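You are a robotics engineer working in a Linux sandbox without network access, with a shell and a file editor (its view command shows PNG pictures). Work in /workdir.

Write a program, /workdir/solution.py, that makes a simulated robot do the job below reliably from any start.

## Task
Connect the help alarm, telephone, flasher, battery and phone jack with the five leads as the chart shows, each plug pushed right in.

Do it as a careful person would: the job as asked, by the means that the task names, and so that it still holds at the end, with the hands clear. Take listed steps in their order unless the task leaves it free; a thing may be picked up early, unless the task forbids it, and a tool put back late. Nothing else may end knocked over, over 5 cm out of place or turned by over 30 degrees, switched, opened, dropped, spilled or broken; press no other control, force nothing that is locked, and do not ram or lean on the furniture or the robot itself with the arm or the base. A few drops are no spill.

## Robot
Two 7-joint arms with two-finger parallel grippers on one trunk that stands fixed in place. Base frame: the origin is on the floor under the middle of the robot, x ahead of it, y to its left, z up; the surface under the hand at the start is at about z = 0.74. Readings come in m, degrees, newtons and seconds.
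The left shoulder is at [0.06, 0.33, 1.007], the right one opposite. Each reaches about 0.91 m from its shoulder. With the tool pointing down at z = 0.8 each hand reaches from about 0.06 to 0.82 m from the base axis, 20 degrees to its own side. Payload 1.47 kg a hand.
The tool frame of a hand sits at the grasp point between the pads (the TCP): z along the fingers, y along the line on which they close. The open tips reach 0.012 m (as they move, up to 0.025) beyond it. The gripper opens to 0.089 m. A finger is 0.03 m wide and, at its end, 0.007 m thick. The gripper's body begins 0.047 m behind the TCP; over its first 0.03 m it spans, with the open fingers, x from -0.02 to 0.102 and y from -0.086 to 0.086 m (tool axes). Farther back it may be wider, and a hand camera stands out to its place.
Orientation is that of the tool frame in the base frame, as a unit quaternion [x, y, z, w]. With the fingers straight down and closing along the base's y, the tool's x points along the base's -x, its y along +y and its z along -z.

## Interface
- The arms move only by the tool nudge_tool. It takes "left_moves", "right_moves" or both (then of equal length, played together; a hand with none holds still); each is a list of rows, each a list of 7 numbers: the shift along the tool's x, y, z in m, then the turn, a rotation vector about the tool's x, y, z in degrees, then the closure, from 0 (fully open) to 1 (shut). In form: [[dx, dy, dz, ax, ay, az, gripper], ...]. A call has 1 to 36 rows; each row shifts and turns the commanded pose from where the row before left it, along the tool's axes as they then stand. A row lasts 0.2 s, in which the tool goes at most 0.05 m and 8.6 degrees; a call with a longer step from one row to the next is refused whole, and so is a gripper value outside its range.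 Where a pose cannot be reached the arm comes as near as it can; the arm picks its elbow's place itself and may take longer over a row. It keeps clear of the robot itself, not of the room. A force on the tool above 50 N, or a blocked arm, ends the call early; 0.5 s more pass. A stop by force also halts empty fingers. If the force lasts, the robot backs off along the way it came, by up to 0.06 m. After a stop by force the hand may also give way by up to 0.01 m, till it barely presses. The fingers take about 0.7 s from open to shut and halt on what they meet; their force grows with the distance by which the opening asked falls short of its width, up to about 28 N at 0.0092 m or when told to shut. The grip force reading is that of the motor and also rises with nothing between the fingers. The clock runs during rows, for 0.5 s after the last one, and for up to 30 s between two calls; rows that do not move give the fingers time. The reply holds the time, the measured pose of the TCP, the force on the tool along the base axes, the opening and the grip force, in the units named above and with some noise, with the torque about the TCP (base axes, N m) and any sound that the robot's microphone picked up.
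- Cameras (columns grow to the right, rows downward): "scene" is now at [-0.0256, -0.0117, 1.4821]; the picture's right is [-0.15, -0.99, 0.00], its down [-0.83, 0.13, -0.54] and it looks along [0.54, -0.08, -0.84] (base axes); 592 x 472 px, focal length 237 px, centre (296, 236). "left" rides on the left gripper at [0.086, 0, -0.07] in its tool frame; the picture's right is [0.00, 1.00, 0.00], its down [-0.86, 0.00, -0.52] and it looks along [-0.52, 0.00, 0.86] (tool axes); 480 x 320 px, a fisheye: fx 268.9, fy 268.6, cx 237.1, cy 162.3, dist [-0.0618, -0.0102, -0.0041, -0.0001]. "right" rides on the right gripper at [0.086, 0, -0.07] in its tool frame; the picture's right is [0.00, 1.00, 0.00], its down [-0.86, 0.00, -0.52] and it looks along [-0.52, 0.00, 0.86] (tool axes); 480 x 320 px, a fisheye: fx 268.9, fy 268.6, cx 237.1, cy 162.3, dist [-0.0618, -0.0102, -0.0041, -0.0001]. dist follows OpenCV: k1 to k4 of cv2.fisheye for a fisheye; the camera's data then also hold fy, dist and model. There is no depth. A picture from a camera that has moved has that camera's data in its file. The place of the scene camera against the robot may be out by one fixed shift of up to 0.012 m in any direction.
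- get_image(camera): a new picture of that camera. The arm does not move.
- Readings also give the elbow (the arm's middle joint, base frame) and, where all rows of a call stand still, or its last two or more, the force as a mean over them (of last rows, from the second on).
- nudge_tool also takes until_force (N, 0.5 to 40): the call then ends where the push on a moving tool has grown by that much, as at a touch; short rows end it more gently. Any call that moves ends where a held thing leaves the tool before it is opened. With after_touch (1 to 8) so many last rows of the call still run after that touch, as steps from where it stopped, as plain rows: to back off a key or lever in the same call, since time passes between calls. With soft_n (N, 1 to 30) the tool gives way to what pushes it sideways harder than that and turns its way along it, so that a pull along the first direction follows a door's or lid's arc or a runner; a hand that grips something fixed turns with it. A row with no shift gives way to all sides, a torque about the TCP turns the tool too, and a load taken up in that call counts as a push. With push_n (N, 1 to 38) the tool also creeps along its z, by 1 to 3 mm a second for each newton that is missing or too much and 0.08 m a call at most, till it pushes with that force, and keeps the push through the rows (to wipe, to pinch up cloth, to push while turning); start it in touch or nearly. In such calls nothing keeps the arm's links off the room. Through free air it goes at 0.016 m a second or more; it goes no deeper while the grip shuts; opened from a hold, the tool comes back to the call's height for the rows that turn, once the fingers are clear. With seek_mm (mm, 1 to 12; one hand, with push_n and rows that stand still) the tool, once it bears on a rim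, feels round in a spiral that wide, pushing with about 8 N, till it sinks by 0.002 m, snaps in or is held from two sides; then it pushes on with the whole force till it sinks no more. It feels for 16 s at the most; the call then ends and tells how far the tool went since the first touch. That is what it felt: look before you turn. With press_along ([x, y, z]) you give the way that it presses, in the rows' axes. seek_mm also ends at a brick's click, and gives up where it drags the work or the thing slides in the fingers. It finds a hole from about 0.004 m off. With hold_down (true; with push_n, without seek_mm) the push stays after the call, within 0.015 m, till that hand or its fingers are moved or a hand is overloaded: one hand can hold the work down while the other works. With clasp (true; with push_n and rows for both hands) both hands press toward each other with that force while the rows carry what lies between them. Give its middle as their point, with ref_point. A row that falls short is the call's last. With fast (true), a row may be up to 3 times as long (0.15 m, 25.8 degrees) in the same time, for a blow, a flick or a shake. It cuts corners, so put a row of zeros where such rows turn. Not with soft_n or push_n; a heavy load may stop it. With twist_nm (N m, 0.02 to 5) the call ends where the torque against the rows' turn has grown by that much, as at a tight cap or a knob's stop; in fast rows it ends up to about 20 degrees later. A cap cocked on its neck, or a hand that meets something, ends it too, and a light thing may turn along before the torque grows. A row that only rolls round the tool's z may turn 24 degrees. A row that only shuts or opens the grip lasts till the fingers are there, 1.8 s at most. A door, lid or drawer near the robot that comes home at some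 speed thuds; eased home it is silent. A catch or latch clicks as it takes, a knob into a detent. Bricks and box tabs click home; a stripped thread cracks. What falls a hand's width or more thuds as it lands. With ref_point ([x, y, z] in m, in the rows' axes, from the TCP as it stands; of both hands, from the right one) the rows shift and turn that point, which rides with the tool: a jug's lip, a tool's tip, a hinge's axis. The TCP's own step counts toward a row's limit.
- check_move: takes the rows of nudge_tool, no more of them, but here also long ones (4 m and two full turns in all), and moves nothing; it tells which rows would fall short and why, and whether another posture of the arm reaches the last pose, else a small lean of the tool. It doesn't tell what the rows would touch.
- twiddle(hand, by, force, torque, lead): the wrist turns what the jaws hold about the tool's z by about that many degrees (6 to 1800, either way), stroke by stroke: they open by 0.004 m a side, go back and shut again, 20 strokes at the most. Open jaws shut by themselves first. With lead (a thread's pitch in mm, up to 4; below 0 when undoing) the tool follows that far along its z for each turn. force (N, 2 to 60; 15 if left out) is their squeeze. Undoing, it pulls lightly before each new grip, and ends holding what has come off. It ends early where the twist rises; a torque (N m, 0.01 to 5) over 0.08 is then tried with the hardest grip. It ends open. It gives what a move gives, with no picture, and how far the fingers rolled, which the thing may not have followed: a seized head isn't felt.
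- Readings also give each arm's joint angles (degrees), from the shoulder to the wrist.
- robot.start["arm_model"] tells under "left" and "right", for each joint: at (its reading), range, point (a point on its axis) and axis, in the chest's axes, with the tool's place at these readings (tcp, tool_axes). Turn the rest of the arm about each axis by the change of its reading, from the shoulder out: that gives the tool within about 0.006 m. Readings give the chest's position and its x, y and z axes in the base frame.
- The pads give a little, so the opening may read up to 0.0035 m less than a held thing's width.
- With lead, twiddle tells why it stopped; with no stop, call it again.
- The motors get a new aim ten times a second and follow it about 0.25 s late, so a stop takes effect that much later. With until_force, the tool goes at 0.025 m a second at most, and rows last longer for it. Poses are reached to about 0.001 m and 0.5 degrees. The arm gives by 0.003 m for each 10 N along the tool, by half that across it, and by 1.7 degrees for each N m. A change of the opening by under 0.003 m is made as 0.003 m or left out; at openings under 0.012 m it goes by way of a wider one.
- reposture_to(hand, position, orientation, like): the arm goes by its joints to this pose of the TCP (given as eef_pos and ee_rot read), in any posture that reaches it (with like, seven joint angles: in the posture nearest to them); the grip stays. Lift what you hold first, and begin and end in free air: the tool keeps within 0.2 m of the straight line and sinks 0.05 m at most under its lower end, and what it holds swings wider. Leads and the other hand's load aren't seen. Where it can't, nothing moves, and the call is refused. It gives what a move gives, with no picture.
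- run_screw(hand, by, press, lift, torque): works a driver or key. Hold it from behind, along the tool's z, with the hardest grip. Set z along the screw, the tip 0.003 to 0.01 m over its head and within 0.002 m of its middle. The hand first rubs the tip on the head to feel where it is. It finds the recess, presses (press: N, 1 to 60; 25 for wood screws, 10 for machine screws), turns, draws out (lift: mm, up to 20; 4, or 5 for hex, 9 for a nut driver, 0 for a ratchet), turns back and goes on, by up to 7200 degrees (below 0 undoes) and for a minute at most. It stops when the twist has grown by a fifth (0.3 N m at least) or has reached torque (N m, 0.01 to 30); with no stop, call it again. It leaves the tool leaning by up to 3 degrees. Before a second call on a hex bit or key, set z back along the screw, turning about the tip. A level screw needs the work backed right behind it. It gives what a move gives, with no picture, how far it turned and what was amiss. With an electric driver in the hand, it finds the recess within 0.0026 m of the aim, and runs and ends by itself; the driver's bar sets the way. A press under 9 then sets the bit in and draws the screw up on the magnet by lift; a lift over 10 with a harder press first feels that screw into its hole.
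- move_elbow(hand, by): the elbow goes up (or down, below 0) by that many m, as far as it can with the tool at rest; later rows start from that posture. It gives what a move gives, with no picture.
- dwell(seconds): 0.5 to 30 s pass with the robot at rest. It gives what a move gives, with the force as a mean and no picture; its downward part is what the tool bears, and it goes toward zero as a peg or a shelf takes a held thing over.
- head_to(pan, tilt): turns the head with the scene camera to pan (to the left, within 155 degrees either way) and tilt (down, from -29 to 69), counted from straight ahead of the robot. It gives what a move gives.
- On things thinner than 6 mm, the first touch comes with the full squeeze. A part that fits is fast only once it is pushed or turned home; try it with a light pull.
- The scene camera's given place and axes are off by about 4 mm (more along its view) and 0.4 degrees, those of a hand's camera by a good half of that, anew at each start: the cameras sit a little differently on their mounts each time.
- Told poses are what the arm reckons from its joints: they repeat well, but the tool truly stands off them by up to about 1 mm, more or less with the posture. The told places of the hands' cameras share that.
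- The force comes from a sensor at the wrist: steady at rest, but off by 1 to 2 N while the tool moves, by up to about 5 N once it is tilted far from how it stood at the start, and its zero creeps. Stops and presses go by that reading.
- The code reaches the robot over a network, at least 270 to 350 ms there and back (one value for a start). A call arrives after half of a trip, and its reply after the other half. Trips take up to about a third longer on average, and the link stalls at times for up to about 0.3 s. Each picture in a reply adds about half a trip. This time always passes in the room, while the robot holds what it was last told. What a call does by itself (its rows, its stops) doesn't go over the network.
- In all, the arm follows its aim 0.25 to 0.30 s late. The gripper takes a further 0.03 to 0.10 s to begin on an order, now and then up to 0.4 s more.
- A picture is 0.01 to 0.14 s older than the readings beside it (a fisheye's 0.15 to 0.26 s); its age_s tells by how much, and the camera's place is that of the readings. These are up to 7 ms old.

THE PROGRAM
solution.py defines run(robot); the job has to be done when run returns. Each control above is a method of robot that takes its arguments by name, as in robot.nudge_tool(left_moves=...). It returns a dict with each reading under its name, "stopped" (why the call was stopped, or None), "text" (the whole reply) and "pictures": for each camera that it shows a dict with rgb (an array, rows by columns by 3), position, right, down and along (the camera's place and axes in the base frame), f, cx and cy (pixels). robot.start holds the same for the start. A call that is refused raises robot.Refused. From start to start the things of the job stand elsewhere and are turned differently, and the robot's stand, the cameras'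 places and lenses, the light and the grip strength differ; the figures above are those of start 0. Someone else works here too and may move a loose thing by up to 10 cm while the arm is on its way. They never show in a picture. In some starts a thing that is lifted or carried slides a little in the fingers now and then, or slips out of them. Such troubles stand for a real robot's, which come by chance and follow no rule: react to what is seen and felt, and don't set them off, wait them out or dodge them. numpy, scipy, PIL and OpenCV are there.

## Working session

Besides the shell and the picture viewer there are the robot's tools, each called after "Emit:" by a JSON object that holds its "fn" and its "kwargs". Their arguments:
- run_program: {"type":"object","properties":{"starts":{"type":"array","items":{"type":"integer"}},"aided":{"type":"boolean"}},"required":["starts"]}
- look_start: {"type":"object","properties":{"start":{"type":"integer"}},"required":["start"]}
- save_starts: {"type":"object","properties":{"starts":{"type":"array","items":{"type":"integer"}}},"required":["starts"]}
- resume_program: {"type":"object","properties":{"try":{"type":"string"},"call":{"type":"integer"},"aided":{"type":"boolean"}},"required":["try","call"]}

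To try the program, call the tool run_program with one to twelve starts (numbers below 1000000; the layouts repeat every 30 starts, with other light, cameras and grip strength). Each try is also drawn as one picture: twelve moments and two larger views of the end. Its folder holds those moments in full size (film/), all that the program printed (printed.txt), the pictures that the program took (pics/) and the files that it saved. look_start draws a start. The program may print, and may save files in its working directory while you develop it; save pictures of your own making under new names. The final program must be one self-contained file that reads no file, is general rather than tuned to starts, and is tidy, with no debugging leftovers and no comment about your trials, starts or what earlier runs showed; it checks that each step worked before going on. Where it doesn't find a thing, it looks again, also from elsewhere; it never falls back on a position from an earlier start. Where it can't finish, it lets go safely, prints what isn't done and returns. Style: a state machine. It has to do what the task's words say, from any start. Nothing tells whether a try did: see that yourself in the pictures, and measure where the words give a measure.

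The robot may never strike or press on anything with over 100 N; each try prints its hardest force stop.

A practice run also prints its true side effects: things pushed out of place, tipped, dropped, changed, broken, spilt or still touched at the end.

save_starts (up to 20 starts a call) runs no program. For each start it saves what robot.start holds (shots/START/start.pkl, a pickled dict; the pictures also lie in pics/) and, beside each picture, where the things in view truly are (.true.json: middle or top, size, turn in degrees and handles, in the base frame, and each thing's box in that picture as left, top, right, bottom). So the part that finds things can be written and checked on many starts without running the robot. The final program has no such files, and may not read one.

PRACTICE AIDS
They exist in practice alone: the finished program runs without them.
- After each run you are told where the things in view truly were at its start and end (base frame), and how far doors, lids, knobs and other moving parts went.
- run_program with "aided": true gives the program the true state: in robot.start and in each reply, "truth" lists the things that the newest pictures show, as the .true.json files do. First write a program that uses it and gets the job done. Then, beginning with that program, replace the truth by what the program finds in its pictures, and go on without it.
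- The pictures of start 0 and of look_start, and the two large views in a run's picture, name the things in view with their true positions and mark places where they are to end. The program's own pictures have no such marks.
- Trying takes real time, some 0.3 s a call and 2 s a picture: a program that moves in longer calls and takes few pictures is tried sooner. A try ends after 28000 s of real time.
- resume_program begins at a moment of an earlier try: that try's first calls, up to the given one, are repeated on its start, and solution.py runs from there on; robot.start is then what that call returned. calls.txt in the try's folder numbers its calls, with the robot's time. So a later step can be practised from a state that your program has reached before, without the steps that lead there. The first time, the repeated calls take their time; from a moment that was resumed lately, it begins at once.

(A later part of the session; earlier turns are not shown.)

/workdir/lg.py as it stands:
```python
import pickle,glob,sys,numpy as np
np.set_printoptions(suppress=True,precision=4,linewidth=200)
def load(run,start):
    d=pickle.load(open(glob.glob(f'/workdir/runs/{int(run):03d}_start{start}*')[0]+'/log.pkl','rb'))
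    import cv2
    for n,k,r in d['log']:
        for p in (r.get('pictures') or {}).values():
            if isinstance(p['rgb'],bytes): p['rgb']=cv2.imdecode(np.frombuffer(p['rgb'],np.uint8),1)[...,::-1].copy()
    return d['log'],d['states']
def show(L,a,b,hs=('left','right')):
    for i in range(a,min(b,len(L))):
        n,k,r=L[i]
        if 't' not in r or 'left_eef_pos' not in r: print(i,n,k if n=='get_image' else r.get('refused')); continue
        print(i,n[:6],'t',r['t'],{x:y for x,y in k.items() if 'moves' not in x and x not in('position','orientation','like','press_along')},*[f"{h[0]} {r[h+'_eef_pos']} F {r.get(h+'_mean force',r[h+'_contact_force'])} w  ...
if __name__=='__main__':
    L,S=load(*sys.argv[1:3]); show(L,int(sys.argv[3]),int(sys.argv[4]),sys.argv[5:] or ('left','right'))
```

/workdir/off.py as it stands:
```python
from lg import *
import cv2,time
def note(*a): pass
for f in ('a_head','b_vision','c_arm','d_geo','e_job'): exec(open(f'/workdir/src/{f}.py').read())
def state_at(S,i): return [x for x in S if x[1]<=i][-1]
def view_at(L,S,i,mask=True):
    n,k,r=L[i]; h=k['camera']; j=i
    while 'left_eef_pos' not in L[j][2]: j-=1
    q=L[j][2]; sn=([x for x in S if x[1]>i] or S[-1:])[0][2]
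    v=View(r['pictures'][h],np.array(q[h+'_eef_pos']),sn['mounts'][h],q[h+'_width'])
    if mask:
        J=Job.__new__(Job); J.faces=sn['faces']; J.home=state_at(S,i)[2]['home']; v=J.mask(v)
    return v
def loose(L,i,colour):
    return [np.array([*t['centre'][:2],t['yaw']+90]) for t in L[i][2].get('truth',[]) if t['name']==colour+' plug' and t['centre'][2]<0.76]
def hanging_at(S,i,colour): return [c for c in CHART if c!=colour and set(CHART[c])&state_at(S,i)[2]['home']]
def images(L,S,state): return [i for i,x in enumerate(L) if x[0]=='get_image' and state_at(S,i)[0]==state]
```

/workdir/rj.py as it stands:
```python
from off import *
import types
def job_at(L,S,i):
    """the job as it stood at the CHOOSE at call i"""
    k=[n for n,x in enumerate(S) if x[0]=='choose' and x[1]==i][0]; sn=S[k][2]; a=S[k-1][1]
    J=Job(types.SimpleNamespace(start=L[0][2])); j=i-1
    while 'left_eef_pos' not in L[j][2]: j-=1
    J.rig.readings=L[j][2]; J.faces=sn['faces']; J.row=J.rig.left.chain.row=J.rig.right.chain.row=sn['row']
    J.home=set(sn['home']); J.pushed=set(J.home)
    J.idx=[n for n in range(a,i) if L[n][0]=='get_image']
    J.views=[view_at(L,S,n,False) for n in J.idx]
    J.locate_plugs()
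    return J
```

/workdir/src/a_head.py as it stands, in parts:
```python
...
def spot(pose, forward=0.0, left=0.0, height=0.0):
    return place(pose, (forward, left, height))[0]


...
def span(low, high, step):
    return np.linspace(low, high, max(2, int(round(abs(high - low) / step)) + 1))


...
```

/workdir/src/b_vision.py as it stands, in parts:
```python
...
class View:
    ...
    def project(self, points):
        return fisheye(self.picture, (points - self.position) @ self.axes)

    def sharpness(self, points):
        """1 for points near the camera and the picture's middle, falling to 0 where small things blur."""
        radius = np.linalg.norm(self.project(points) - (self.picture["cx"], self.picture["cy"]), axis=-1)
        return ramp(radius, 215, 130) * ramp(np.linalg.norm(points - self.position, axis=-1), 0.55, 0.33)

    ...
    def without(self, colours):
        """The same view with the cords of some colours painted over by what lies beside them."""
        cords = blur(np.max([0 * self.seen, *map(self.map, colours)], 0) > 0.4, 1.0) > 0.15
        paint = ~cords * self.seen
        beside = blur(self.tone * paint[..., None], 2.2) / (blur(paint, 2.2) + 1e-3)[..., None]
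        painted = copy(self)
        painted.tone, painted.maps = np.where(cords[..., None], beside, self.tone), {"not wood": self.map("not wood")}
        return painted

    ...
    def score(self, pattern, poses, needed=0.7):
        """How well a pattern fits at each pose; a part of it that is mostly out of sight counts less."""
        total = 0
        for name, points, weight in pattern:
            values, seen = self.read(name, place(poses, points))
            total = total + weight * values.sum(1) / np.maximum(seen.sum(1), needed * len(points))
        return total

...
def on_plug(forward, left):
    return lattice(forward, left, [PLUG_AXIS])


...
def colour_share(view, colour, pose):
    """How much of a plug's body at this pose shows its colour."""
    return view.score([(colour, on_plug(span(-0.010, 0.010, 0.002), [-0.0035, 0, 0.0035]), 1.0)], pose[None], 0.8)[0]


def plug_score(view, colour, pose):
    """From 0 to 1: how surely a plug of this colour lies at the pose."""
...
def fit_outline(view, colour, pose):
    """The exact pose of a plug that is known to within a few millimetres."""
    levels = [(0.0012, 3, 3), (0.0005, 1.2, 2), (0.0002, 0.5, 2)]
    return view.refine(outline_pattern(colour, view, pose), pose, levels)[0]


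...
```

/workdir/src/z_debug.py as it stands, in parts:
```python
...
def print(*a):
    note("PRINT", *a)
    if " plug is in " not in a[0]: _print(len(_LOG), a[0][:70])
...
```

```bash
cd /workdir; python nt.py 20 40 | cut -c1-260; ls runs/020_start40/film
```

```text
  6 align [-0.0015 -0.      0.    ] 0.80 [0 0.0000]
HOLD call 6 t 753 real 35
  9 hold [-0.92 -0.94  2.75] [-0.5238  0.5711 -1.0729] [ 0.1 -0.1 -2.2]
  10 hold [ 5.24  4.12 15.07] [-1.4238 -0.5289 -1.5729] [ -4.9233  -4.2606 -15.8213]
  11 hold [ 5.94  3.7  19.22] [-1.5238 -0.7289 -1.6729] [ -5.7439  -4.5352 -19.7038]
  12 hold [ 3.89  2.04 21.17] [-1.5238 -0.7289 -1.6729] [ -5.6178  -4.1867 -21.0112]
  13 align [-0.0008 -0.0003  0.    ] 0.69 [0 0.0000]
    push -3.4:0,0,-0 | 1.5:2,1,0 | 1.5:6,1,2 | 4.2:4,2,-1 | 7.1:5,1,0 | 8.0:10,2,3 | 9.0:12,1,2 | 11.3:15,2,2 | 13.8:15,2,2* | 13.9:20,1,3*
  28 PRINT the blue plug is in LINE of the telephone
SURVEY call 28 t 794 real 182
  28 PRINT not done: the grey lead is not in LINE of the phone jack
00_746s.png
01_746s.png
02_746s.png
03_787s.png
04_787s.png
05_787s.png
06_787s.png
07_787s.png
08_787s.png
09_794s.png
10_794s.png
11_794s.png
```

```bash
cd /workdir; python - <<'E'
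import cv2,numpy as np
from lg import *
a=cv2.imread('runs/020_start40/film/05_787s.png'); L,S=load(20,40)
b=L[12][2]['pictures']['left']['rgb'][::-1,::-1,::-1]
a=cv2.resize(a,None,fx=480/a.shape[0],fy=480/a.shape[0]); b=cv2.resize(b,None,fx=1.5,fy=1.5)
cv2.imwrite('v/a.png',np.hstack([a,b]))
E
```

```text
(no output)
```

View /workdir/v/a.png

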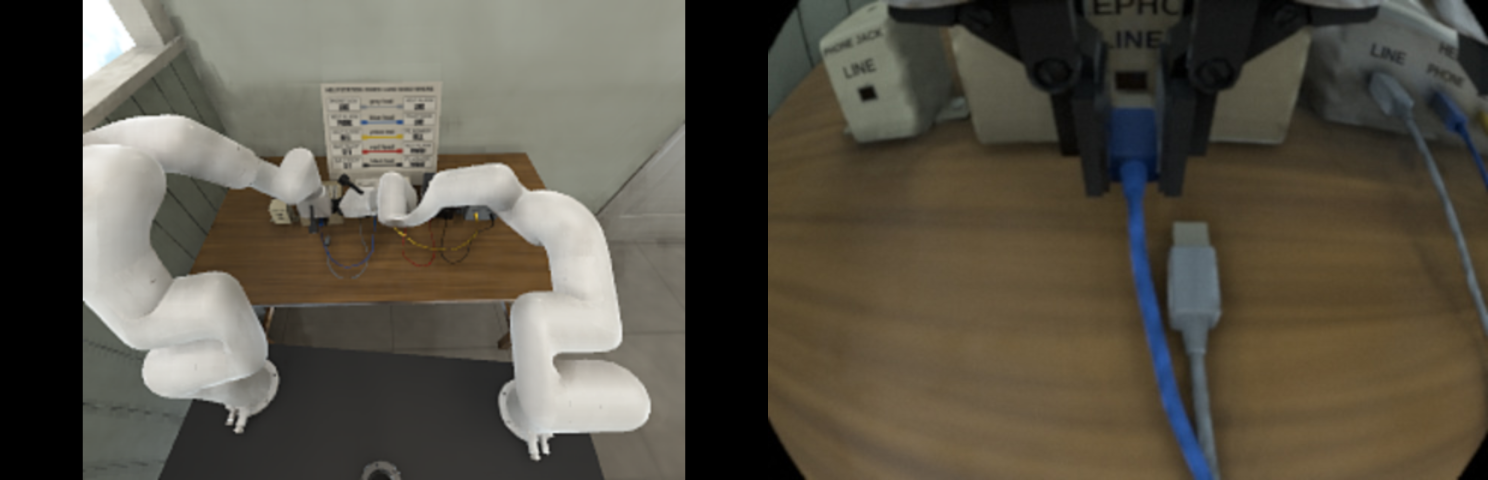

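```bash
cd /workdir; python - <<'E'
from rj import *
L,S=load(15,37); T=np.array([0.613,-0.194,-51.]); ims=[]
for i in [j for j in range(500,548) if L[j][0]=='get_image' and L[j][1]['camera']=='right' and state_at(S,j)[0]=='survey']:
    v=view_at(L,S,i); c=v.project(spot(T)).astype(int)
    def share(name, forward, left): return v.score([(name, on_plug(forward, left), 1.0)], p[None], 0.8)[0]
    p=fit_outline(v,'black',T)
    print(i,v.position.round(2),'score %.2f'%plug_score(v,'black',p),'share %.2f flank %.2f cord %.2f'%(colour_share(v,'black',p),share('black tint',span(-.01,.01,.002),[-.0045,.0045]),share('not wood',span(-.034,-.024,.002),[0])),['%.2f'%share("wood", span(-0.04, 0.01, 0.01), side * span(0.018, 0.04, 0.007)) for side in (-1, 1)],'sharp %.2f'%v.sharpness(spot(p)))
    im=np.clip(v.picture['rgb'][...,::-1]*1.5,0,255).astype(np.uint8); im[v.seen==0]//=2
    im=cv2.copyMakeBorder(im,80,80,80,80,0)[c[1]+10:c[1]+110,c[0]+20:c[0]+140][::-1,::-1]; im=cv2.resize(im,None,fx=3,fy=3,interpolation=cv2.INTER_CUBIC); cv2.putText(im,str(i),(5,20),0,0.7,(0,255,255),2); ims.append(im)
ims=ims[:8]
cv2.imwrite('v/a.png',np.vstack([np.hstack(ims[:4]),np.hstack(ims[4:])]))
E
```

```text
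502 [ 0.37 -0.15  1.04] score 0.40 share 1.00 flank 0.98 cord 0.99 ['1.00', '0.26'] sharp 0.73
505 [ 0.39 -0.16  1.08] score 0.33 share 1.00 flank 0.98 cord 1.00 ['1.00', '0.22'] sharp 0.66
510 [ 0.32 -0.25  1.04] score 0.64 share 1.00 flank 0.98 cord 0.84 ['1.00', '0.38'] sharp 0.55
513 [ 0.34 -0.25  1.08] score 0.48 share 0.90 flank 0.88 cord 0.84 ['1.00', '0.31'] sharp 0.49
518 [ 0.37 -0.15  1.04] score 0.43 share 1.00 flank 0.98 cord 1.00 ['1.00', '0.27'] sharp 0.73
521 [ 0.4  -0.16  1.08] score 0.34 share 0.99 flank 0.95 cord 1.00 ['1.00', '0.23'] sharp 0.66
532 [ 0.37 -0.15  1.04] score 0.36 share 1.00 flank 0.99 cord 1.00 ['1.00', '0.24'] sharp 0.73
535 [ 0.39 -0.16  1.08] score 0.47 share 1.00 flank 0.96 cord 1.00 ['1.00', '0.27'] sharp 0.66
540 [ 0.32 -0.25  1.04] score 0.64 share 0.91 flank 0.89 cord 0.88 ['1.00', '0.40'] sharp 0.55
543 [ 0.34 -0.25  1.08] score 0.29 share 1.00 flank 0.99 cord 0.82 ['1.00', '0.21'] sharp 0.50
```

View /workdir/v/a.png

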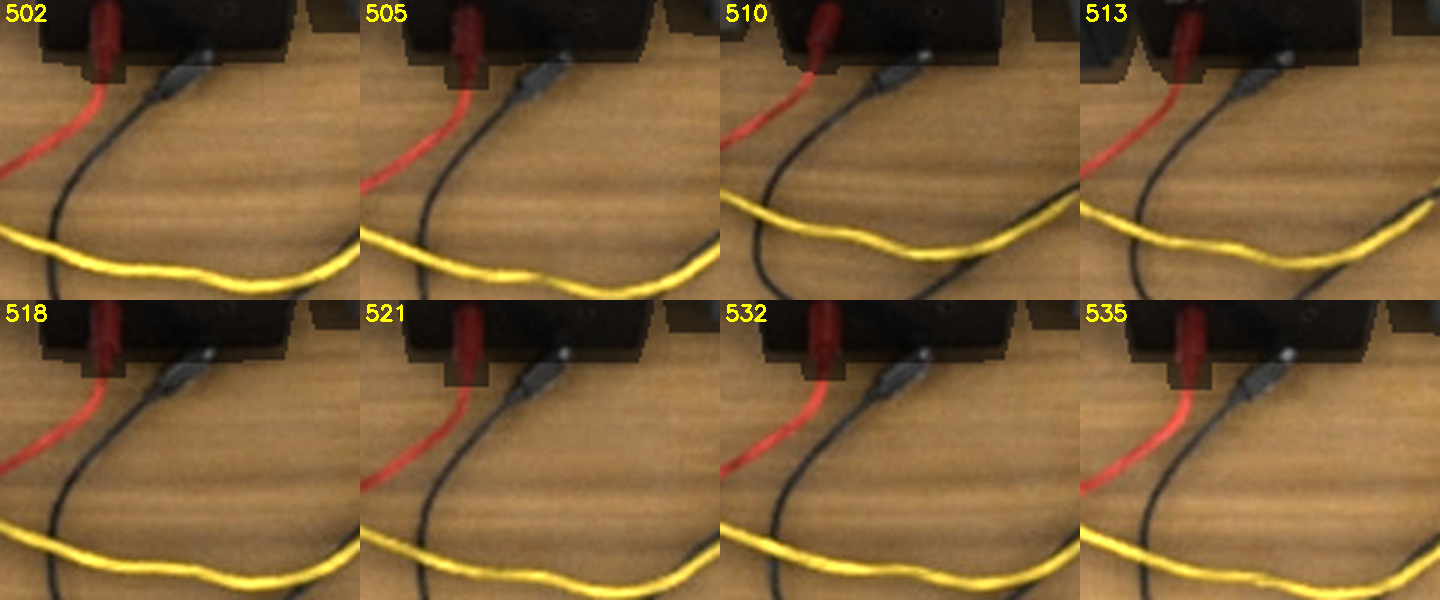

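```bash
cd /workdir && wc -l src/*.py && cat src/e_job.py
```

```text
  158 src/a_head.py
  476 src/b_vision.py
  298 src/c_arm.py
  156 src/d_geo.py
  686 src/e_job.py
   56 src/z_debug.py
 1830 total


# --------------------------------------------------------------------------- the job

PLAIN_FACE = 2.9        # scores from which a face, a plug, its outline and a socket's hole count as found
PLAIN_PLUG = 0.62
PLAIN_OUTLINE = 0.72
PLAIN_HOLE = 0.45
GUARD = 4.0             # N at which a move near the things is stopped
HOLD_FORCE = 23.0       # N with which a device is held down
TRIES = 12              # setbacks and detours after which a plug is given up

# Where the hands look from: forward and to the side of the row's middle, and the height.
VIEWPOINTS = [(-0.17, 0.19, 0.26), (-0.22, 0.29, 0.26), (-0.12, 0.13, 0.24), (-0.27, 0.16, 0.28)]
# Where the nose is tried (left, up) after it has met the socket's rim so many times.
SEARCH = np.array([(0, 0), (0, 1.5), (0, -1.5), (1.5, 0), (-1.5, 0)]) / 1000


class State(Enum):
    SURVEY = auto()     # find the devices and the loose plugs, and check the seated ones
    CHOOSE = auto()     # the next plug, its hand and its way
    HOVER = auto()      # look at the plug from close by
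    DETOUR = auto()     # it is hemmed in; plan to draw it out first
    LAND = auto()       # bring the open fingers down round it
    PICK = auto()
    CARRY = auto()
    LAY = auto()        # put the plug down at a better place
    ALIGN = auto()      # sight the socket through the fingers
    HOLD = auto()       # the other hand holds the device down
    PUSH = auto()       # one short step into the socket
    BACK_OFF = auto()   # the nose has missed the hole
    REGRIP = auto()     # the plug is stuck part of the way in
    SEAT = auto()       # it has snapped in; push it against its stop
    RELEASE = auto()
    RECOVER = auto()    # after a setback: put down what is held and clear the hands
    FINISH = auto()


@dataclass
class Task:
    """One plug's move: into the socket at one end of its lead, or first to a resting place."""
    colour: str
    end: tuple
    plug: np.ndarray
    seat: np.ndarray
    rest: np.ndarray
    hold: np.ndarray                # the pose that the grip refers to; on a bent cord it is not the plug's
    grip: Grip
    arm: Arm
    joints: np.ndarray
    cost: float
    landing: Grip = None            # how the fingers come down
    held: bool = False
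    raised: float = 0.0             # how much higher than planned the hand took the plug
    profile: np.ndarray = None      # how the plug then looked between the fingers
    mouth: Pose = None              # the hand's pose with the nose at the socket's mouth
    zero: np.ndarray = None         # the force reading before the nose touches
    touch: float = np.inf           # how deep the nose was when it was first felt
    peak: float = 0.0               # the hardest push before the snap
    misses: int = 0
    regrips: int = 0
    helped: bool = False

    @property
    def kind(self):
        return kind_of(self.colour)

    @property
    def device(self):
        return DEVICES[self.end[0]]

    @property
    def loose(self):
        return Loose(self.colour, self.end, self.plug, self.seat)


class Job:
    def __init__(self, robot):
        self.rig = Rig(robot)
        self.row = np.array([0.63, 0.0, 0.0])       # the middle of the devices' fronts; straight ahead at first
        self.faces, self.plugs, self.views = {}, {}, []
        self.pushed = set()                         # the sockets into which a plug has been pushed
        self.home = set()                           # those in which it is still seen
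        self.doubtful = set()                       # those in which it was not heard to snap in
        self.tries = Counter()                      # for each socket, and for each hand and grip used for it
        self.able = {}                              # for each socket, the arms that may fill it
        self.task = self.helper = None

    def run(self):
        state = State.SURVEY
        while state is not None:
            try:
                state = getattr(self, state.name.lower())()
            except Setback as setback:
                print(f"{state.name}: {setback}")
                self.count_try()
                hopeless = state is State.RECOVER or self.tries[None] >= TRIES / 2
                state = None if state is State.FINISH else State.FINISH if hopeless else State.RECOVER
        self.report()

    def count_try(self):
        task = self.task
        used = {task.arm, task.grip, task.landing} if task else ()
        self.tries.update([task and task.end] + [(task.end, means) for means in used])

    def open_ends(self, colour):
        return [end for end in CHART[colour] if end not in self.home]

    def ends_to_do(self, colour):
        return [end for end in self.open_ends(colour) if self.tries[end] < TRIES]

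    def taken(self, name):
        return [label for device, label in self.home if device == name]

    def hanging(self, colour):
        """The other leads whose cords hang from sockets."""
        return [other for other in CHART if other != colour and len(self.open_ends(other)) < 2]

    def seat_at(self, end):
        face = self.faces[end[0]]
        return np.array([*spot(face, -BODY / 2, socket_of(end).side)[:2], face[2]])

    # ---- SURVEY

    def survey(self):
        self.task, self.views, self.able, lost = None, [], {}, list(DEVICES)
        for viewpoint in VIEWPOINTS:
            fronts, overhead = self.look_round(*viewpoint)
            self.views += fronts + overhead
            for name in DEVICES:
                if name in lost and self.locate_device(name, fronts):
                    lost.remove(name)
                for view in fronts if name not in lost else []:
                    view.hide(device_box(name, self.faces[name]))
            if not lost:
                self.row = self.rig.left.chain.row = self.rig.right.chain.row = row_of(self.faces)
                self.locate_plugs()
                seen = [len(self.plugs[c]) == len(self.open_ends(c)) for c in CHART if self.ends_to_do(c)]
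                if all(seen) or (any(seen) and viewpoint != VIEWPOINTS[0]):
                    break
        if lost:
            raise Setback(f"the {lost[0]} was not found")
        return State.CHOOSE

    def look_round(self, forward, side, height):
        """Both hands look at the devices' fronts and then straight down at the table."""
        poses = {}
        for arm in self.rig.in_turn():
            own = [tool_pose(spot(self.row, forward, arm.side * side, height), self.row[2], pitch) for pitch in (20, 0)]
            arm.rise()
            arm.aim_fingers(FULL_OPENING)
            if not (arm.can_follow(own) and np.linalg.norm(arm.pose.position - own[0].position) < 0.05):
                joints, cost = arm.chain.plan(own)
                if np.isinf(cost):
                    continue
                arm.enter(own[0], joints)
            poses[arm] = own
        views = [], []
        for turn in range(2 if poses else 0):
            self.rig.play({arm: arm.rows([own[turn]]) + [arm.still()] * 3 for arm, own in poses.items()})
            views[turn].extend(arm.look(calibrate=not self.home and turn == 0) for arm in poses)
        return views

    def locate_device(self, name, views):
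        """Fit a device where it last stood, or else search for it; says whether its place is known."""
        def best(finds):
            return max(finds, key=lambda find: find[1], default=(None, 0))

        taken, known = self.taken(name), name in self.faces
        face, score = best(rated_face(view, name, self.faces[name], taken) for view in views if known)
        note("face", name, face, score)
        if score < PLAIN_FACE and known and DEVICES[name].friction == FIXED:
            return True
        if score < PLAIN_FACE:
            found = best(find_face(view, name, taken) for view in views)
            note("face", name, *found)
            if found[1] >= PLAIN_FACE:
                face, score = found
            elif score < 0.85 * PLAIN_FACE:
                return False
        self.faces[name] = face
        return True

    def mask(self, view):
        """A view with the devices and the plugs in them left out."""
        view = copy(view)
        view.seen = view.seen.copy()
        for name, face in self.faces.items():
            view.hide(device_box(name, face, 0.002))
        for end in self.home:
            view.hide(box(self.seat_at(end), [-BOOT, BODY / 2], [-0.009, 0.009], [0.028, 0.044]))
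        return view

    def locate_plugs(self):
        self.home = {end for end in self.pushed if filled(self.views, self.faces[end[0]], socket_of(end)) > 0.3}
        note("gone" if self.home != self.pushed else "face", self.pushed - self.home)
        finds = [(pose, score, colour) for view in map(self.mask, self.views) for colour in CHART
                 if self.open_ends(colour) for pose, score in spot_plugs(view, colour, self.hanging(colour))]
        finds = [find for find in apart(finds) if find[1] >= PLAIN_PLUG]
        note("plugs", finds)
        self.plugs = {colour: [pose for pose, _, own in finds if own == colour][:len(self.open_ends(colour))]
                      for colour in CHART}

    # ---- CHOOSE, DETOUR

    def choose(self):
        for loose in self.in_order():
            grips = sorted(FIRM_GRIPS, key=lambda grip: self.tries[loose.end, grip] // 3)
            firm = [(loose.plug, grip) for grip in grips]
            self.task = self.plan_move(loose, None, firm) or self.plan_relay(loose, firm + self.light_holds(loose))
            if self.task:
                return State.HOVER
            print(f"CHOOSE: no way is seen for the {loose.colour} plug")
            self.tries[loose.end] += 2
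        to_do = [end for colour in CHART for end in self.ends_to_do(colour)]
        self.tries.update(3 * to_do)
        return State.SURVEY if to_do else State.FINISH

    def detour(self):
        task = self.plan_relay(self.task.loose, self.light_holds(self.task.loose))
        if not task:
            raise Setback(f"the {self.task.colour} plug cannot be drawn out")
        self.task = task
        return State.HOVER

    def loose_plugs(self, colour):
        """A lead's left plug belongs in its left socket, so that the cord gets no loop."""
        def leftness(pose):
            return local(self.row, pose)[1]

        plugs = sorted(self.plugs[colour], key=leftness)
        first = leftness(plugs[0]) if len(plugs) == 1 else -1.0
        ends = sorted(self.open_ends(colour), key=lambda end: abs(leftness(self.seat_at(end)) - first))
        return [Loose(colour, end, plug, self.seat_at(end)) for plug, end in zip(plugs, ends)]

    def in_order(self):
        """The loose plugs, first the one that hinders the others least; troublesome ones wait."""
        lying = [loose for colour in CHART for loose in self.loose_plugs(colour) if self.tries[loose.end] < TRIES]
        far_seats = [self.seat_at(far_end(loose.colour, loose.end)) for loose in lying]
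        costs = [harm + 0.1 * np.linalg.norm(loose.plug[:2] - loose.seat[:2]) + 3 * (self.tries[loose.end] // 6)
                 + len(self.open_ends(loose.colour)) - len(self.plugs[loose.colour])
                 for loose, harm in zip(lying, hindrances(lying, far_seats, self.row))]
        note("order", [(lying[k].colour, lying[k].end[0][:3], costs[k]) for k in np.argsort(costs)])
        return [lying[k] for k in np.argsort(costs)]

    def light_holds(self, loose):
        """The holds on a plug's boot and cord, from the nearest of the views that show most of them."""
        views = sorted(self.views, key=lambda view: np.linalg.norm(view.position - spot(loose.plug)))
        return max((light_holds(view, loose.colour, loose.plug) for view in views), key=len)

    def ways_to_hold(self, helper, end):
        """The routes, each with its first posture, by which a hand can hold down the device of a socket."""
        for route in press_routes(self.faces[end[0]], DEVICES[end[0]], socket_of(end), helper.side):
            joints, cost = helper.chain.plan(route)
            if np.isfinite(cost):
                yield route, joints

    def arms_for(self, end):
        """The arms that may fill a socket: if it can be had, the other hand has a way to hold the device."""
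        if end not in self.able:
            self.able[end] = [arm for arm in self.rig.arms if any(self.ways_to_hold(self.rig.other(arm), end))]
        return self.able[end] if self.able[end] and self.tries[end] < 8 else self.rig.arms

    def is_clear(self, hold, grip):
        """Whether the hand comes down clear of the devices and of the plugs that stick out of them."""
        fingers = spot(hold, BODY / 2 - SET_BACK + grip.along - FINGER_HALF)
        return clear_of_devices([grasp_pose(hold, grip)], self.faces, margin=0.003) and all(
            (np.abs(local(self.seat_at(end), fingers) + (0.012, 0)) > (0.042, 0.034)).any() for end in self.home)

    def goal_pose(self, end, rest, grip, gap=STAND_OFF):
        return socket_pose(self.faces[end[0]], socket_of(end), grip, gap) if rest is None else grasp_pose(rest, grip)

    def whole_route(self, loose, rest, hold, grip):
        """The hand's way down to a plug and on to its goal, if it keeps off the devices."""
        if not self.is_clear(hold, grip):
            return None
        start = grasp_pose(hold, grip)
        way = carry_route(start, self.goal_pose(loose.end, rest, grip), self.faces, nose_reach(loose.colour, grip))
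        return way and [start, *way, self.goal_pose(loose.end, rest, grip, -0.01)]

    def plan_move(self, loose, rest, holds):
        """The easiest way to take a plug to its socket or to a resting place, if there is one."""
        arms = self.arms_for(loose.end) if rest is None else self.rig.arms
        for hold in holds:
            route = self.whole_route(loose, rest, *hold)
            if route:
                side = local(self.row, (route[0].position + route[-1].position) / 2)[1]
                route.insert(0, at_height(route[0], ENTRY))
                task = min((Task(*loose, rest, *hold, arm, *arm.chain.plan(route)) for arm in arms),
                           key=lambda task: task.cost - 4 * task.arm.side * side + self.tries[task.end, task.arm] // 3)
                if np.isfinite(task.cost):
                    return task
        return None

    def resting_places(self, loose):
        """Places within a lead's reach: first bare ones near the plug and its socket, not across its mate."""
        moves = lattice(span(-0.18, -0.06, 0.015), span(-0.20, 0.20, 0.02), [-28, 0, 28])
        rests, far = around(loose.seat, moves), far_end(loose.colour, loose.end)
        bare = bareness(self.views, rests)
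        cost = np.linalg.norm(rests[:, :2] - loose.plug[:2], axis=1) + 1.3 * np.hypot(moves[:, 0], moves[:, 1]) \
            + 0.002 * np.abs(moves[:, 2]) + 8 * np.maximum(0.99 - bare, 0)
< truncated lines 310-387 >
...clutter(view, task.colour, task.hold, grip) + caught * (grip.along < -0.02)
                for grip in landings(task.grip)}
        note("landings", [int(area) for area in mess.values()])
        for grip in sorted(mess, key=lambda grip: mess[grip] + max(500 * grip.along, -1200 * grip.along)
                           + 8 * self.tries[task.end, grip]):
            if mess[grip] < 20 + 1.5 * self.tries[task.end] ** 2 and self.is_clear(task.hold, grip) \
                    and task.arm.can_follow([grasp_pose(task.hold, grip)]):
                task.landing = grip
                return True
        return False

    def choose_light_hold(self, view):
        """Settle on the part of the boot or the cord that is least hemmed in."""
        task = self.task
        holds = sorted(light_holds(view, task.colour, task.plug), key=lambda hold: clutter(view, task.colour, *hold)
                       - 500 * hold[1].along + 40 * self.tries[task.end, hold[1]])
        note("holds", [(hold[1].along, int(clutter(view, task.colour, *hold))) for hold in holds])
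        for hold, grip in holds:
            route = self.whole_route(task.loose, task.rest, hold, grip)
            if route and task.arm.can_follow(route):
                task.hold, task.grip, task.landing = hold, grip, grip
                return
        raise Setback(f"the {task.colour} plug is out of reach")

    def land(self):
        task, arm = self.task, self.task.arm
        down = grasp_pose(task.hold, task.landing)
        arm.aim_fingers(task.landing.opening)
        arm.go(shifted(down, LOOK_RISE * UP), shifted(down, 0.015 * UP), step=0.005, until_force=GUARD + 1)
        arm.move(down, step=0.0025, until_force=GUARD)
        raised = arm.pose.position[2] - down.position[2]
        note("land", tuple(task.landing), raised)
        if raised > 0.002:
            raise Setback(f"something lies beside the {task.colour} plug")
        if task.landing.opening < task.grip.opening:
            arm.set_fingers(task.grip.opening)
        if task.landing != task.grip:
            way = [grasp_pose(task.hold, grip) for grip in (task.landing._replace(along=0.0), task.grip)]
            arm.go(*(shifted(pose, (raised + 0.0003) * UP) for pose in way), step=0.004, until_force=GUARD + 1)
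        return State.PICK

    def pick(self):
        task, arm = self.task, self.task.arm
        if task.grip in FIRM_GRIPS:
            self.centre_fingers()
        task.raised = arm.pose.position[2] - grasp_pose(task.hold, task.grip).position[2]
        arm.set_fingers(0)
        note("grip", arm.opening, task.raised)
        self.check_grip()
        task.held = True
        if task.rest is None:
            task.profile = held_profile(arm.look(), held_points(arm.pose, task.grip))
        return State.CARRY

    def centre_fingers(self):
        """Follow the plug with the open fingers until its body is seen to lie between them."""
        task, arm = self.task, self.task.arm
        for _ in range(3):
            view = arm.look()
            plug, score = sight_plug(view, task.colour, task.hold)
            forward, left = local(task.hold, plug)
            note("centre", 1000 * local(task.hold, plug), plug[2] - task.hold[2], score, colour_share(view, task.colour, plug))
            if colour_share(view, task.colour, plug) < 0.4:
                break
            if max(abs(forward - 0.0005), abs(left) / 2) < (0.003 if score >= PLAIN_OUTLINE else 0.008):
                return
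            aside = shifted(arm.pose, left * leftward(task.hold[2]))
            arm.go(aside, shifted(aside, forward * ahead(task.hold[2])), step=0.004, until_force=GUARD + 1)
            task.hold[:2] = plug[:2]
        raise Setback(f"the {task.colour} plug does not stay between the fingers")

    def check_grip(self):
        task, opening = self.task, self.task.arm.opening
        least = task.kind.width - 0.0012 if task.grip in FIRM_GRIPS else 0.0012
        most = 0.0055 if task.grip in CORD_GRIPS else task.kind.width + 0.0012
        if not least < opening < most:
            task.held &= opening > 0.0012
            raise Setback(f"the fingers do not hold the {task.colour} plug alone ({opening:.4f} m)")

    def carry(self):
        """Draw the plug back from under any cord that lies on its nose, then take it to its goal."""
        task, arm = self.task, self.task.arm
        lifted, back = shifted(arm.pose, 0.005 * UP), np.clip(0.022 - task.landing.along, 0.022, 0.040)
        arm.move(lifted, shifted(lifted, -back * ahead(task.hold[2])), until_force=GUARD)
        goal = shifted(self.goal_pose(task.end, task.rest, task.grip), task.raised * UP)
        route = carry_route(arm.pose, goal, self.faces, nose_reach(task.colour, task.grip))
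        if route is None:
            raise Setback("there is no way past the devices")
        arm.go(*(route if task.rest is None else route[:-1]), until_force=GUARD)
        self.check_grip()
        return State.ALIGN if task.rest is None else State.LAY

    def lay(self):
        self.put_down()
        self.count_try()
        return State.SURVEY

    def put_down(self):
        task, arm = self.task, self.task.arm
        down = at_height(arm.pose, grasp_pose(task.hold, task.grip).position[2] + task.raised + 0.001)
        if not arm.move(shifted(down, 0.012 * UP), until_force=GUARD)["stopped"]:
            arm.move(down, step=0.0025, until_force=GUARD - 1)
        self.let_go(0.044)

    def let_go(self, opening):
        arm = self.task.arm
        arm.set_fingers(max(opening, arm.opening))
        self.task.held = False
        self.lift_helper()
        arm.nudge(0.06 * UP, step=0.02)

    # ---- ALIGN, HOLD, PUSH, BACK_OFF, REGRIP, SEAT, RELEASE

    def sighting_pose(self, gap=STAND_OFF):
        task = self.task
        left, up = SEARCH[task.misses]
        return shifted(self.goal_pose(task.end, None, task.grip, gap),
                       left * leftward(self.faces[task.end[0]][2]) + (up + task.raised + 0.0004) * UP)

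    def align(self):
        task, arm, name = self.task, self.task.arm, self.task.end[0]
        for _ in range(4):
            view = arm.look()
            face, score = sight_socket(view, name, task.end[1], self.faces[name], self.taken(name))
            note("align", face - self.faces[name], score, slide(task.profile, held_profile(view, held_points(arm.pose, task.grip))))
            if score < PLAIN_HOLE:
                raise Setback(f"{task.end[1]} of the {name} is no longer where it was seen")
            self.faces[name] = face
            if np.linalg.norm(self.sighting_pose().position - arm.pose.position) < 0.004:
                break
            arm.go(self.sighting_pose(), until_force=GUARD)
        self.check_grip()
        steps, gain = slide(task.profile, held_profile(view, held_points(arm.pose, task.grip)))
        if abs(steps) >= 3 and gain > 0.07 and self.tries[task.end] < TRIES / 2:
            raise Setback(f"the {task.colour} plug has slid in the fingers")
        if task.device.holds and not task.helped:
            return State.HOLD
        task.mouth, task.zero, task.touch, task.peak = self.sighting_pose(task.kind.nose), arm.force, np.inf, 0.0
        arm.go(self.sighting_pose(task.kind.nose + 0.003), step=0.006)
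        self.rig.snapped = False
        return State.PUSH

    def hold(self):
        task, helper = self.task, self.rig.other(self.task.arm)
        task.helped = True
        plugging = task.arm.chain.swept(task.arm.joints, [task.arm.pose, self.sighting_pose(0)])
        ways = ((route, joints) for route, joints in self.ways_to_hold(helper, task.end)
                if keep_apart(plugging, helper.chain.swept(joints, route)))
        for route, joints in islice(ways, 6):
            with suppress(Setback):
                if self.press_down(helper, route, joints):
                    return State.ALIGN
            note("! hold failed")
            self.lift_helper()
        print(f"HOLD: the {helper.name} hand found no hold on the {task.end[0]}")
        return State.ALIGN

    def press_down(self, helper, route, joints):
        """The finger tips press straight down on a device, and draw it a little towards the plug."""
        helper.enter(route[0], joints)
        self.helper = helper
        helper.aim_fingers(0)
        helper.go(route[1], shifted(route[2], 0.005 * UP), step=0.02)
        zero, wanted = helper.force, HOLD_FORCE * UP + 4 * self.socket_axes()[0]
        helper.press(-0.008 * UP, step=0.0014)
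        for _ in range(6):
            missing = wanted - (helper.force - zero)
            note("hold", helper.force - zero, 1000 * (helper.pose.position - route[2].position), 1000 * helper.strain)
            if np.linalg.norm(missing) < 4 or np.linalg.norm(helper.pose.position - route[2].position) > 0.012:
                break
            if not helper.press(-0.8 * helper.give(missing), step=0.005):
                break
        return (helper.force - zero)[2] > 0.7 * HOLD_FORCE

    def lift_helper(self):
        if self.helper:
            helper, self.helper = self.helper, None
            helper.relax()
            over = shifted(helper.pose, 0.05 * UP)
            helper.move(over, at_height(shifted(over, -0.16 * over.axes[:, 2]), ENTRY), step=0.02)

    def socket_axes(self):
        yaw = self.faces[self.task.end[0]][2]
        return np.array([ahead(yaw), leftward(yaw), UP])

    def load(self):
        """How hard the plug is pushed in, is pushed to the left by its socket, and bears down."""
        return self.socket_axes() @ (self.task.arm.force - self.task.zero) * (-1, 1, 1)

    def offset(self):
        """How far the nose is past the socket's mouth, to the left of it and over it."""
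        return self.socket_axes() @ (self.task.arm.pose.position - self.task.mouth.position)

    def step_in(self):
        """Push a little further and give way sideways; bear down on a device that is not held and might slide."""
        task, (push, side, down), offset = self.task, self.load(), self.offset()
        note("push", *(1000 * offset), push, side, down, self.rig.snapped)
        if offset[0] < 0 and push < 1:
            return task.arm.press(((0.002, 0, 0) - offset) @ self.socket_axes(), step=0.002)
        wanted = push + (11 if offset[0] > task.kind.nose + 0.003 else 6) - task.device.friction
        most = 0 if self.helper or offset[0] < 0.002 or push < 2.5 else 16 if task.kind.keyed else 5
        step = (0.002 if offset[0] < 0.003 or push > 30 else 0.003, 0.00015 * side,
                np.clip(0.00035 * (down - np.clip(wanted, 0, most)), -0.0025, 0.001))
        return task.arm.press(step @ self.socket_axes())

    def push(self):
        task, (push, _, down), (depth, _, height) = self.task, self.load(), self.offset()
        if self.rig.snapped:
            return State.SEAT
        task.peak = max(task.peak, push)
        task.touch = min(task.touch, depth if push > 1.5 else np.inf)
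        on_rim = (push > 7 and depth < min(0.002, task.touch + 0.0025)) or (push > 14 and depth < task.touch + 0.001)
        if on_rim or (depth > 0.010 and task.peak < 1.5):
            return State.BACK_OFF
        if height < -0.003:
            return State.REGRIP if down > 3 else State.BACK_OFF
        hardest = 32 + 3 * task.regrips if task.regrips or depth < 0.006 else 21 if task.kind.keyed else 26
        if (push < hardest and depth < task.kind.nose + 0.008 and self.step_in()) or self.rig.snapped:
            return State.PUSH
        return State.REGRIP if depth > 0.006 else State.BACK_OFF

    def back_off(self):
        task, (depth, _, _) = self.task, self.offset()
        note("push", *(1000 * self.offset()), *self.load(), False)
        task.arm.relax()
        task.arm.nudge(-(STAND_OFF - task.kind.nose + depth) * self.socket_axes()[0], step=0.006)
        if depth > 0.005 or task.misses + 1 == len(SEARCH):
            raise Setback(f"the {task.colour} plug did not find its socket")
        task.misses += 1
        return State.ALIGN

    def regrip(self):
        """Let the plug set itself straight in the socket, and take it anew."""
        task, arm, inward = self.task, self.task.arm, self.socket_axes()[0]
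        note("push", *(1000 * self.offset()), *self.load(), False)
        arm.relax()
        task.regrips += 1
        if task.regrips == 3:
            return State.RELEASE
        arm.set_fingers(arm.opening + 0.008)
        task.held = False
        back = np.clip(self.offset()[0] - (task.kind.nose - 0.003), 0.001, 0.007)
        arm.move(at_height(shifted(arm.pose, -back * inward), task.mouth.position[2] - 0.002))
        task.mouth, task.zero, task.touch = shifted(arm.pose, -(task.kind.nose - 0.003) * inward), arm.force, 0.0
        arm.set_fingers(0)
        self.check_grip()
        task.held = True
        return State.PUSH

    def seat(self):
        start = depth = self.offset()[0]
        while self.step_in() and depth + 0.0007 < self.offset()[0] < start + 0.0035:
            depth = self.offset()[0]
            if self.load()[0] > self.task.peak + 4:
                break
        note("push", *(1000 * self.offset()), *self.load(), True)
        self.task.arm.relax()
        return State.RELEASE

    def release(self):
        task = self.task
        self.pushed.add(task.end)
        self.home.add(task.end)
        self.doubtful = self.doubtful - {task.end} if self.rig.snapped else self.doubtful | {task.end}
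        self.let_go(0.026)
        print(f"the {task.colour} plug is in {task.end[1]} of the {task.end[0]}")
        return State.SURVEY

    # ---- RECOVER, FINISH

    def recover(self):
        task = self.task
        self.lift_helper()
        if not task:
            for arm in self.rig.in_turn():
                arm.retire()
        elif task.held:
            self.carry_back()
            self.put_down()
        elif task.arm.pose.position[2] < TABLE + 0.08:
            self.let_go(min(0.031, task.arm.opening + 0.014))
        return State.SURVEY

    def carry_back(self):
        """Take the held plug over a bare place, or else over where it lay."""
        task = self.task
        for rest in [*self.resting_places(task.loose)[:60], task.hold]:
            goal = grasp_pose(rest, task.grip)
            route = carry_route(task.arm.pose, goal, self.faces, nose_reach(task.colour, task.grip))
            if route and task.arm.can_follow(route):
                task.arm.move(*route[:-1], until_force=GUARD + 1)
                return

    def finish(self):
        for arm in self.rig.arms:
            arm.rise()

    def report(self):
        for colour, ends in CHART.items():
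            for end in ends:
                if end not in self.home:
                    print(f"not done: the {colour} lead is not in {end[1]} of the {end[0]}")
                elif end in self.doubtful:
                    print(f"in doubt: the {colour} plug did not snap into {end[1]} of the {end[0]}")


def run(robot):
    Job(robot).run()
```

```bash
cd /workdir && sed -n 305,392p src/e_job.py
```

```text
            [mate for mate in self.plugs[loose.colour] if np.linalg.norm(mate[:2] - loose.plug[:2]) > 0.03]
        for mate in mates:
            cost += 0.3 * (way * (local(self.row, rests)[:, 1] - local(self.row, mate)[1]) < 0.03)
            usable &= np.linalg.norm(rests[:, :2] - mate[:2], axis=1) < 0.27
        return rests[usable][np.argsort(cost[usable])]

    def plan_relay(self, loose, holds):
        """A move to a bare place from which the plug can be taken to its socket in one go."""
        def leads_on(plug, grips):
            return self.plan_move(loose, None, [(plug, grip) for grip in grips])

        holds = [hold for hold in holds if self.is_clear(*hold)
                 and any(np.isfinite(arm.chain.plan([grasp_pose(*hold)])[1]) for arm in self.rig.arms)]
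        rests = self.resting_places(loose)[self.tries[loose.end]:] if holds else []
        for rest in [*rests[:30], *rests[30::5]]:
            if leads_on(rest, FIRM_GRIPS[:1]) and all(leads_on(rest + (0, 0, turn), FIRM_GRIPS) for turn in (-7, 7)):
                task = self.plan_move(loose, rest, holds)
                if task:
                    return task
        return None

    # ---- HOVER, LAND, PICK, CARRY, LAY

    def make_room(self, arm, points):
        """Take the other hand aside if it is near any of the points."""
        other = self.rig.other(arm)
        needed = max(other.side * local(self.row, point)[1] for point in points) + 0.25
        if other.side * local(self.row, other.pose.position)[1] < needed - 0.01:
            for side, forward in lattice(np.minimum(needed, HAND_OUT[other.side]), [-0.17, -0.12, -0.22, -0.05]):
                pose = tool_pose(spot(self.row, forward, other.side * side, 0.28), self.row[2], 0)
                joints, cost = other.chain.plan([pose])
                if np.isfinite(cost):
                    other.enter(pose, joints)
                    return

    def hover(self):
        task, arm = self.task, self.task.arm
        grasp = grasp_pose(task.hold, task.grip)
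        self.make_room(arm, [grasp.position, self.goal_pose(task.end, task.rest, task.grip).position])
        arm.enter(at_height(grasp, ENTRY), task.joints)
        arm.aim_fingers(LOOK_OPENING)
        arm.go(at_height(grasp, OVER - 0.02))
        for _ in range(3):
            arm.go(shifted(grasp_pose(task.hold, task.grip), LOOK_RISE * UP), until_force=GUARD)
            view = self.mask(arm.look())
            change = self.find_again(view) - task.plug
            task.plug += change
            note("hover", change)
            if np.linalg.norm(change[:2]) < 0.008 and abs(wrap(change[2])) < 10:
                break
        self.views.append(view)
        view.hide(box(task.plug, [BODY / 2, 0.030], [-0.008, 0.008], [0.001, 0.012]))
        if task.grip in FIRM_GRIPS:
            return State.LAND if self.choose_landing(view) else State.DETOUR
        self.choose_light_hold(view)
        return State.LAND

    def find_again(self, view):
        """The plug's pose in a close view, if it still lies where it was seen."""
        task, hanging = self.task, self.hanging(self.task.colour)
        for pose, score in spot_plugs(view, task.colour, hanging):
            if score >= PLAIN_PLUG - 0.1 and np.linalg.norm(pose[:2] - task.plug[:2]) < 0.025 \
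                    and abs(wrap(pose[2] - task.plug[2])) < 30:
                return pose
        pose = fit_outline(view.without(hanging), task.colour, task.plug)
        note("hover share", colour_share(view, task.colour, pose))
        if colour_share(view, task.colour, pose) < 0.5:
            raise Setback(f"the {task.colour} plug is no longer where it was seen")
        return pose

    def choose_landing(self, view):
        """Settle on the barest place for the fingers to come down; says whether there is one."""
        task = self.task
        caught = clutter(view, task.colour, task.hold, NOTCH)
        mess = {grip: clutter(view, task.colour, task.hold, grip) + caught * (grip.along < -0.02)
                for grip in landings(task.grip)}
        note("landings", [int(area) for area in mess.values()])
        for grip in sorted(mess, key=lambda grip: mess[grip] + max(500 * grip.along, -1200 * grip.along)
                           + 8 * self.tries[task.end, grip]):
            if mess[grip] < 20 + 1.5 * self.tries[task.end] ** 2 and self.is_clear(task.hold, grip) \
                    and task.arm.can_follow([grasp_pose(task.hold, grip)]):
                task.landing = grip
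                return True
        return False

    def choose_light_hold(self, view):
        """Settle on the part of the boot or the cord that is least hemmed in."""
        task = self.task
```

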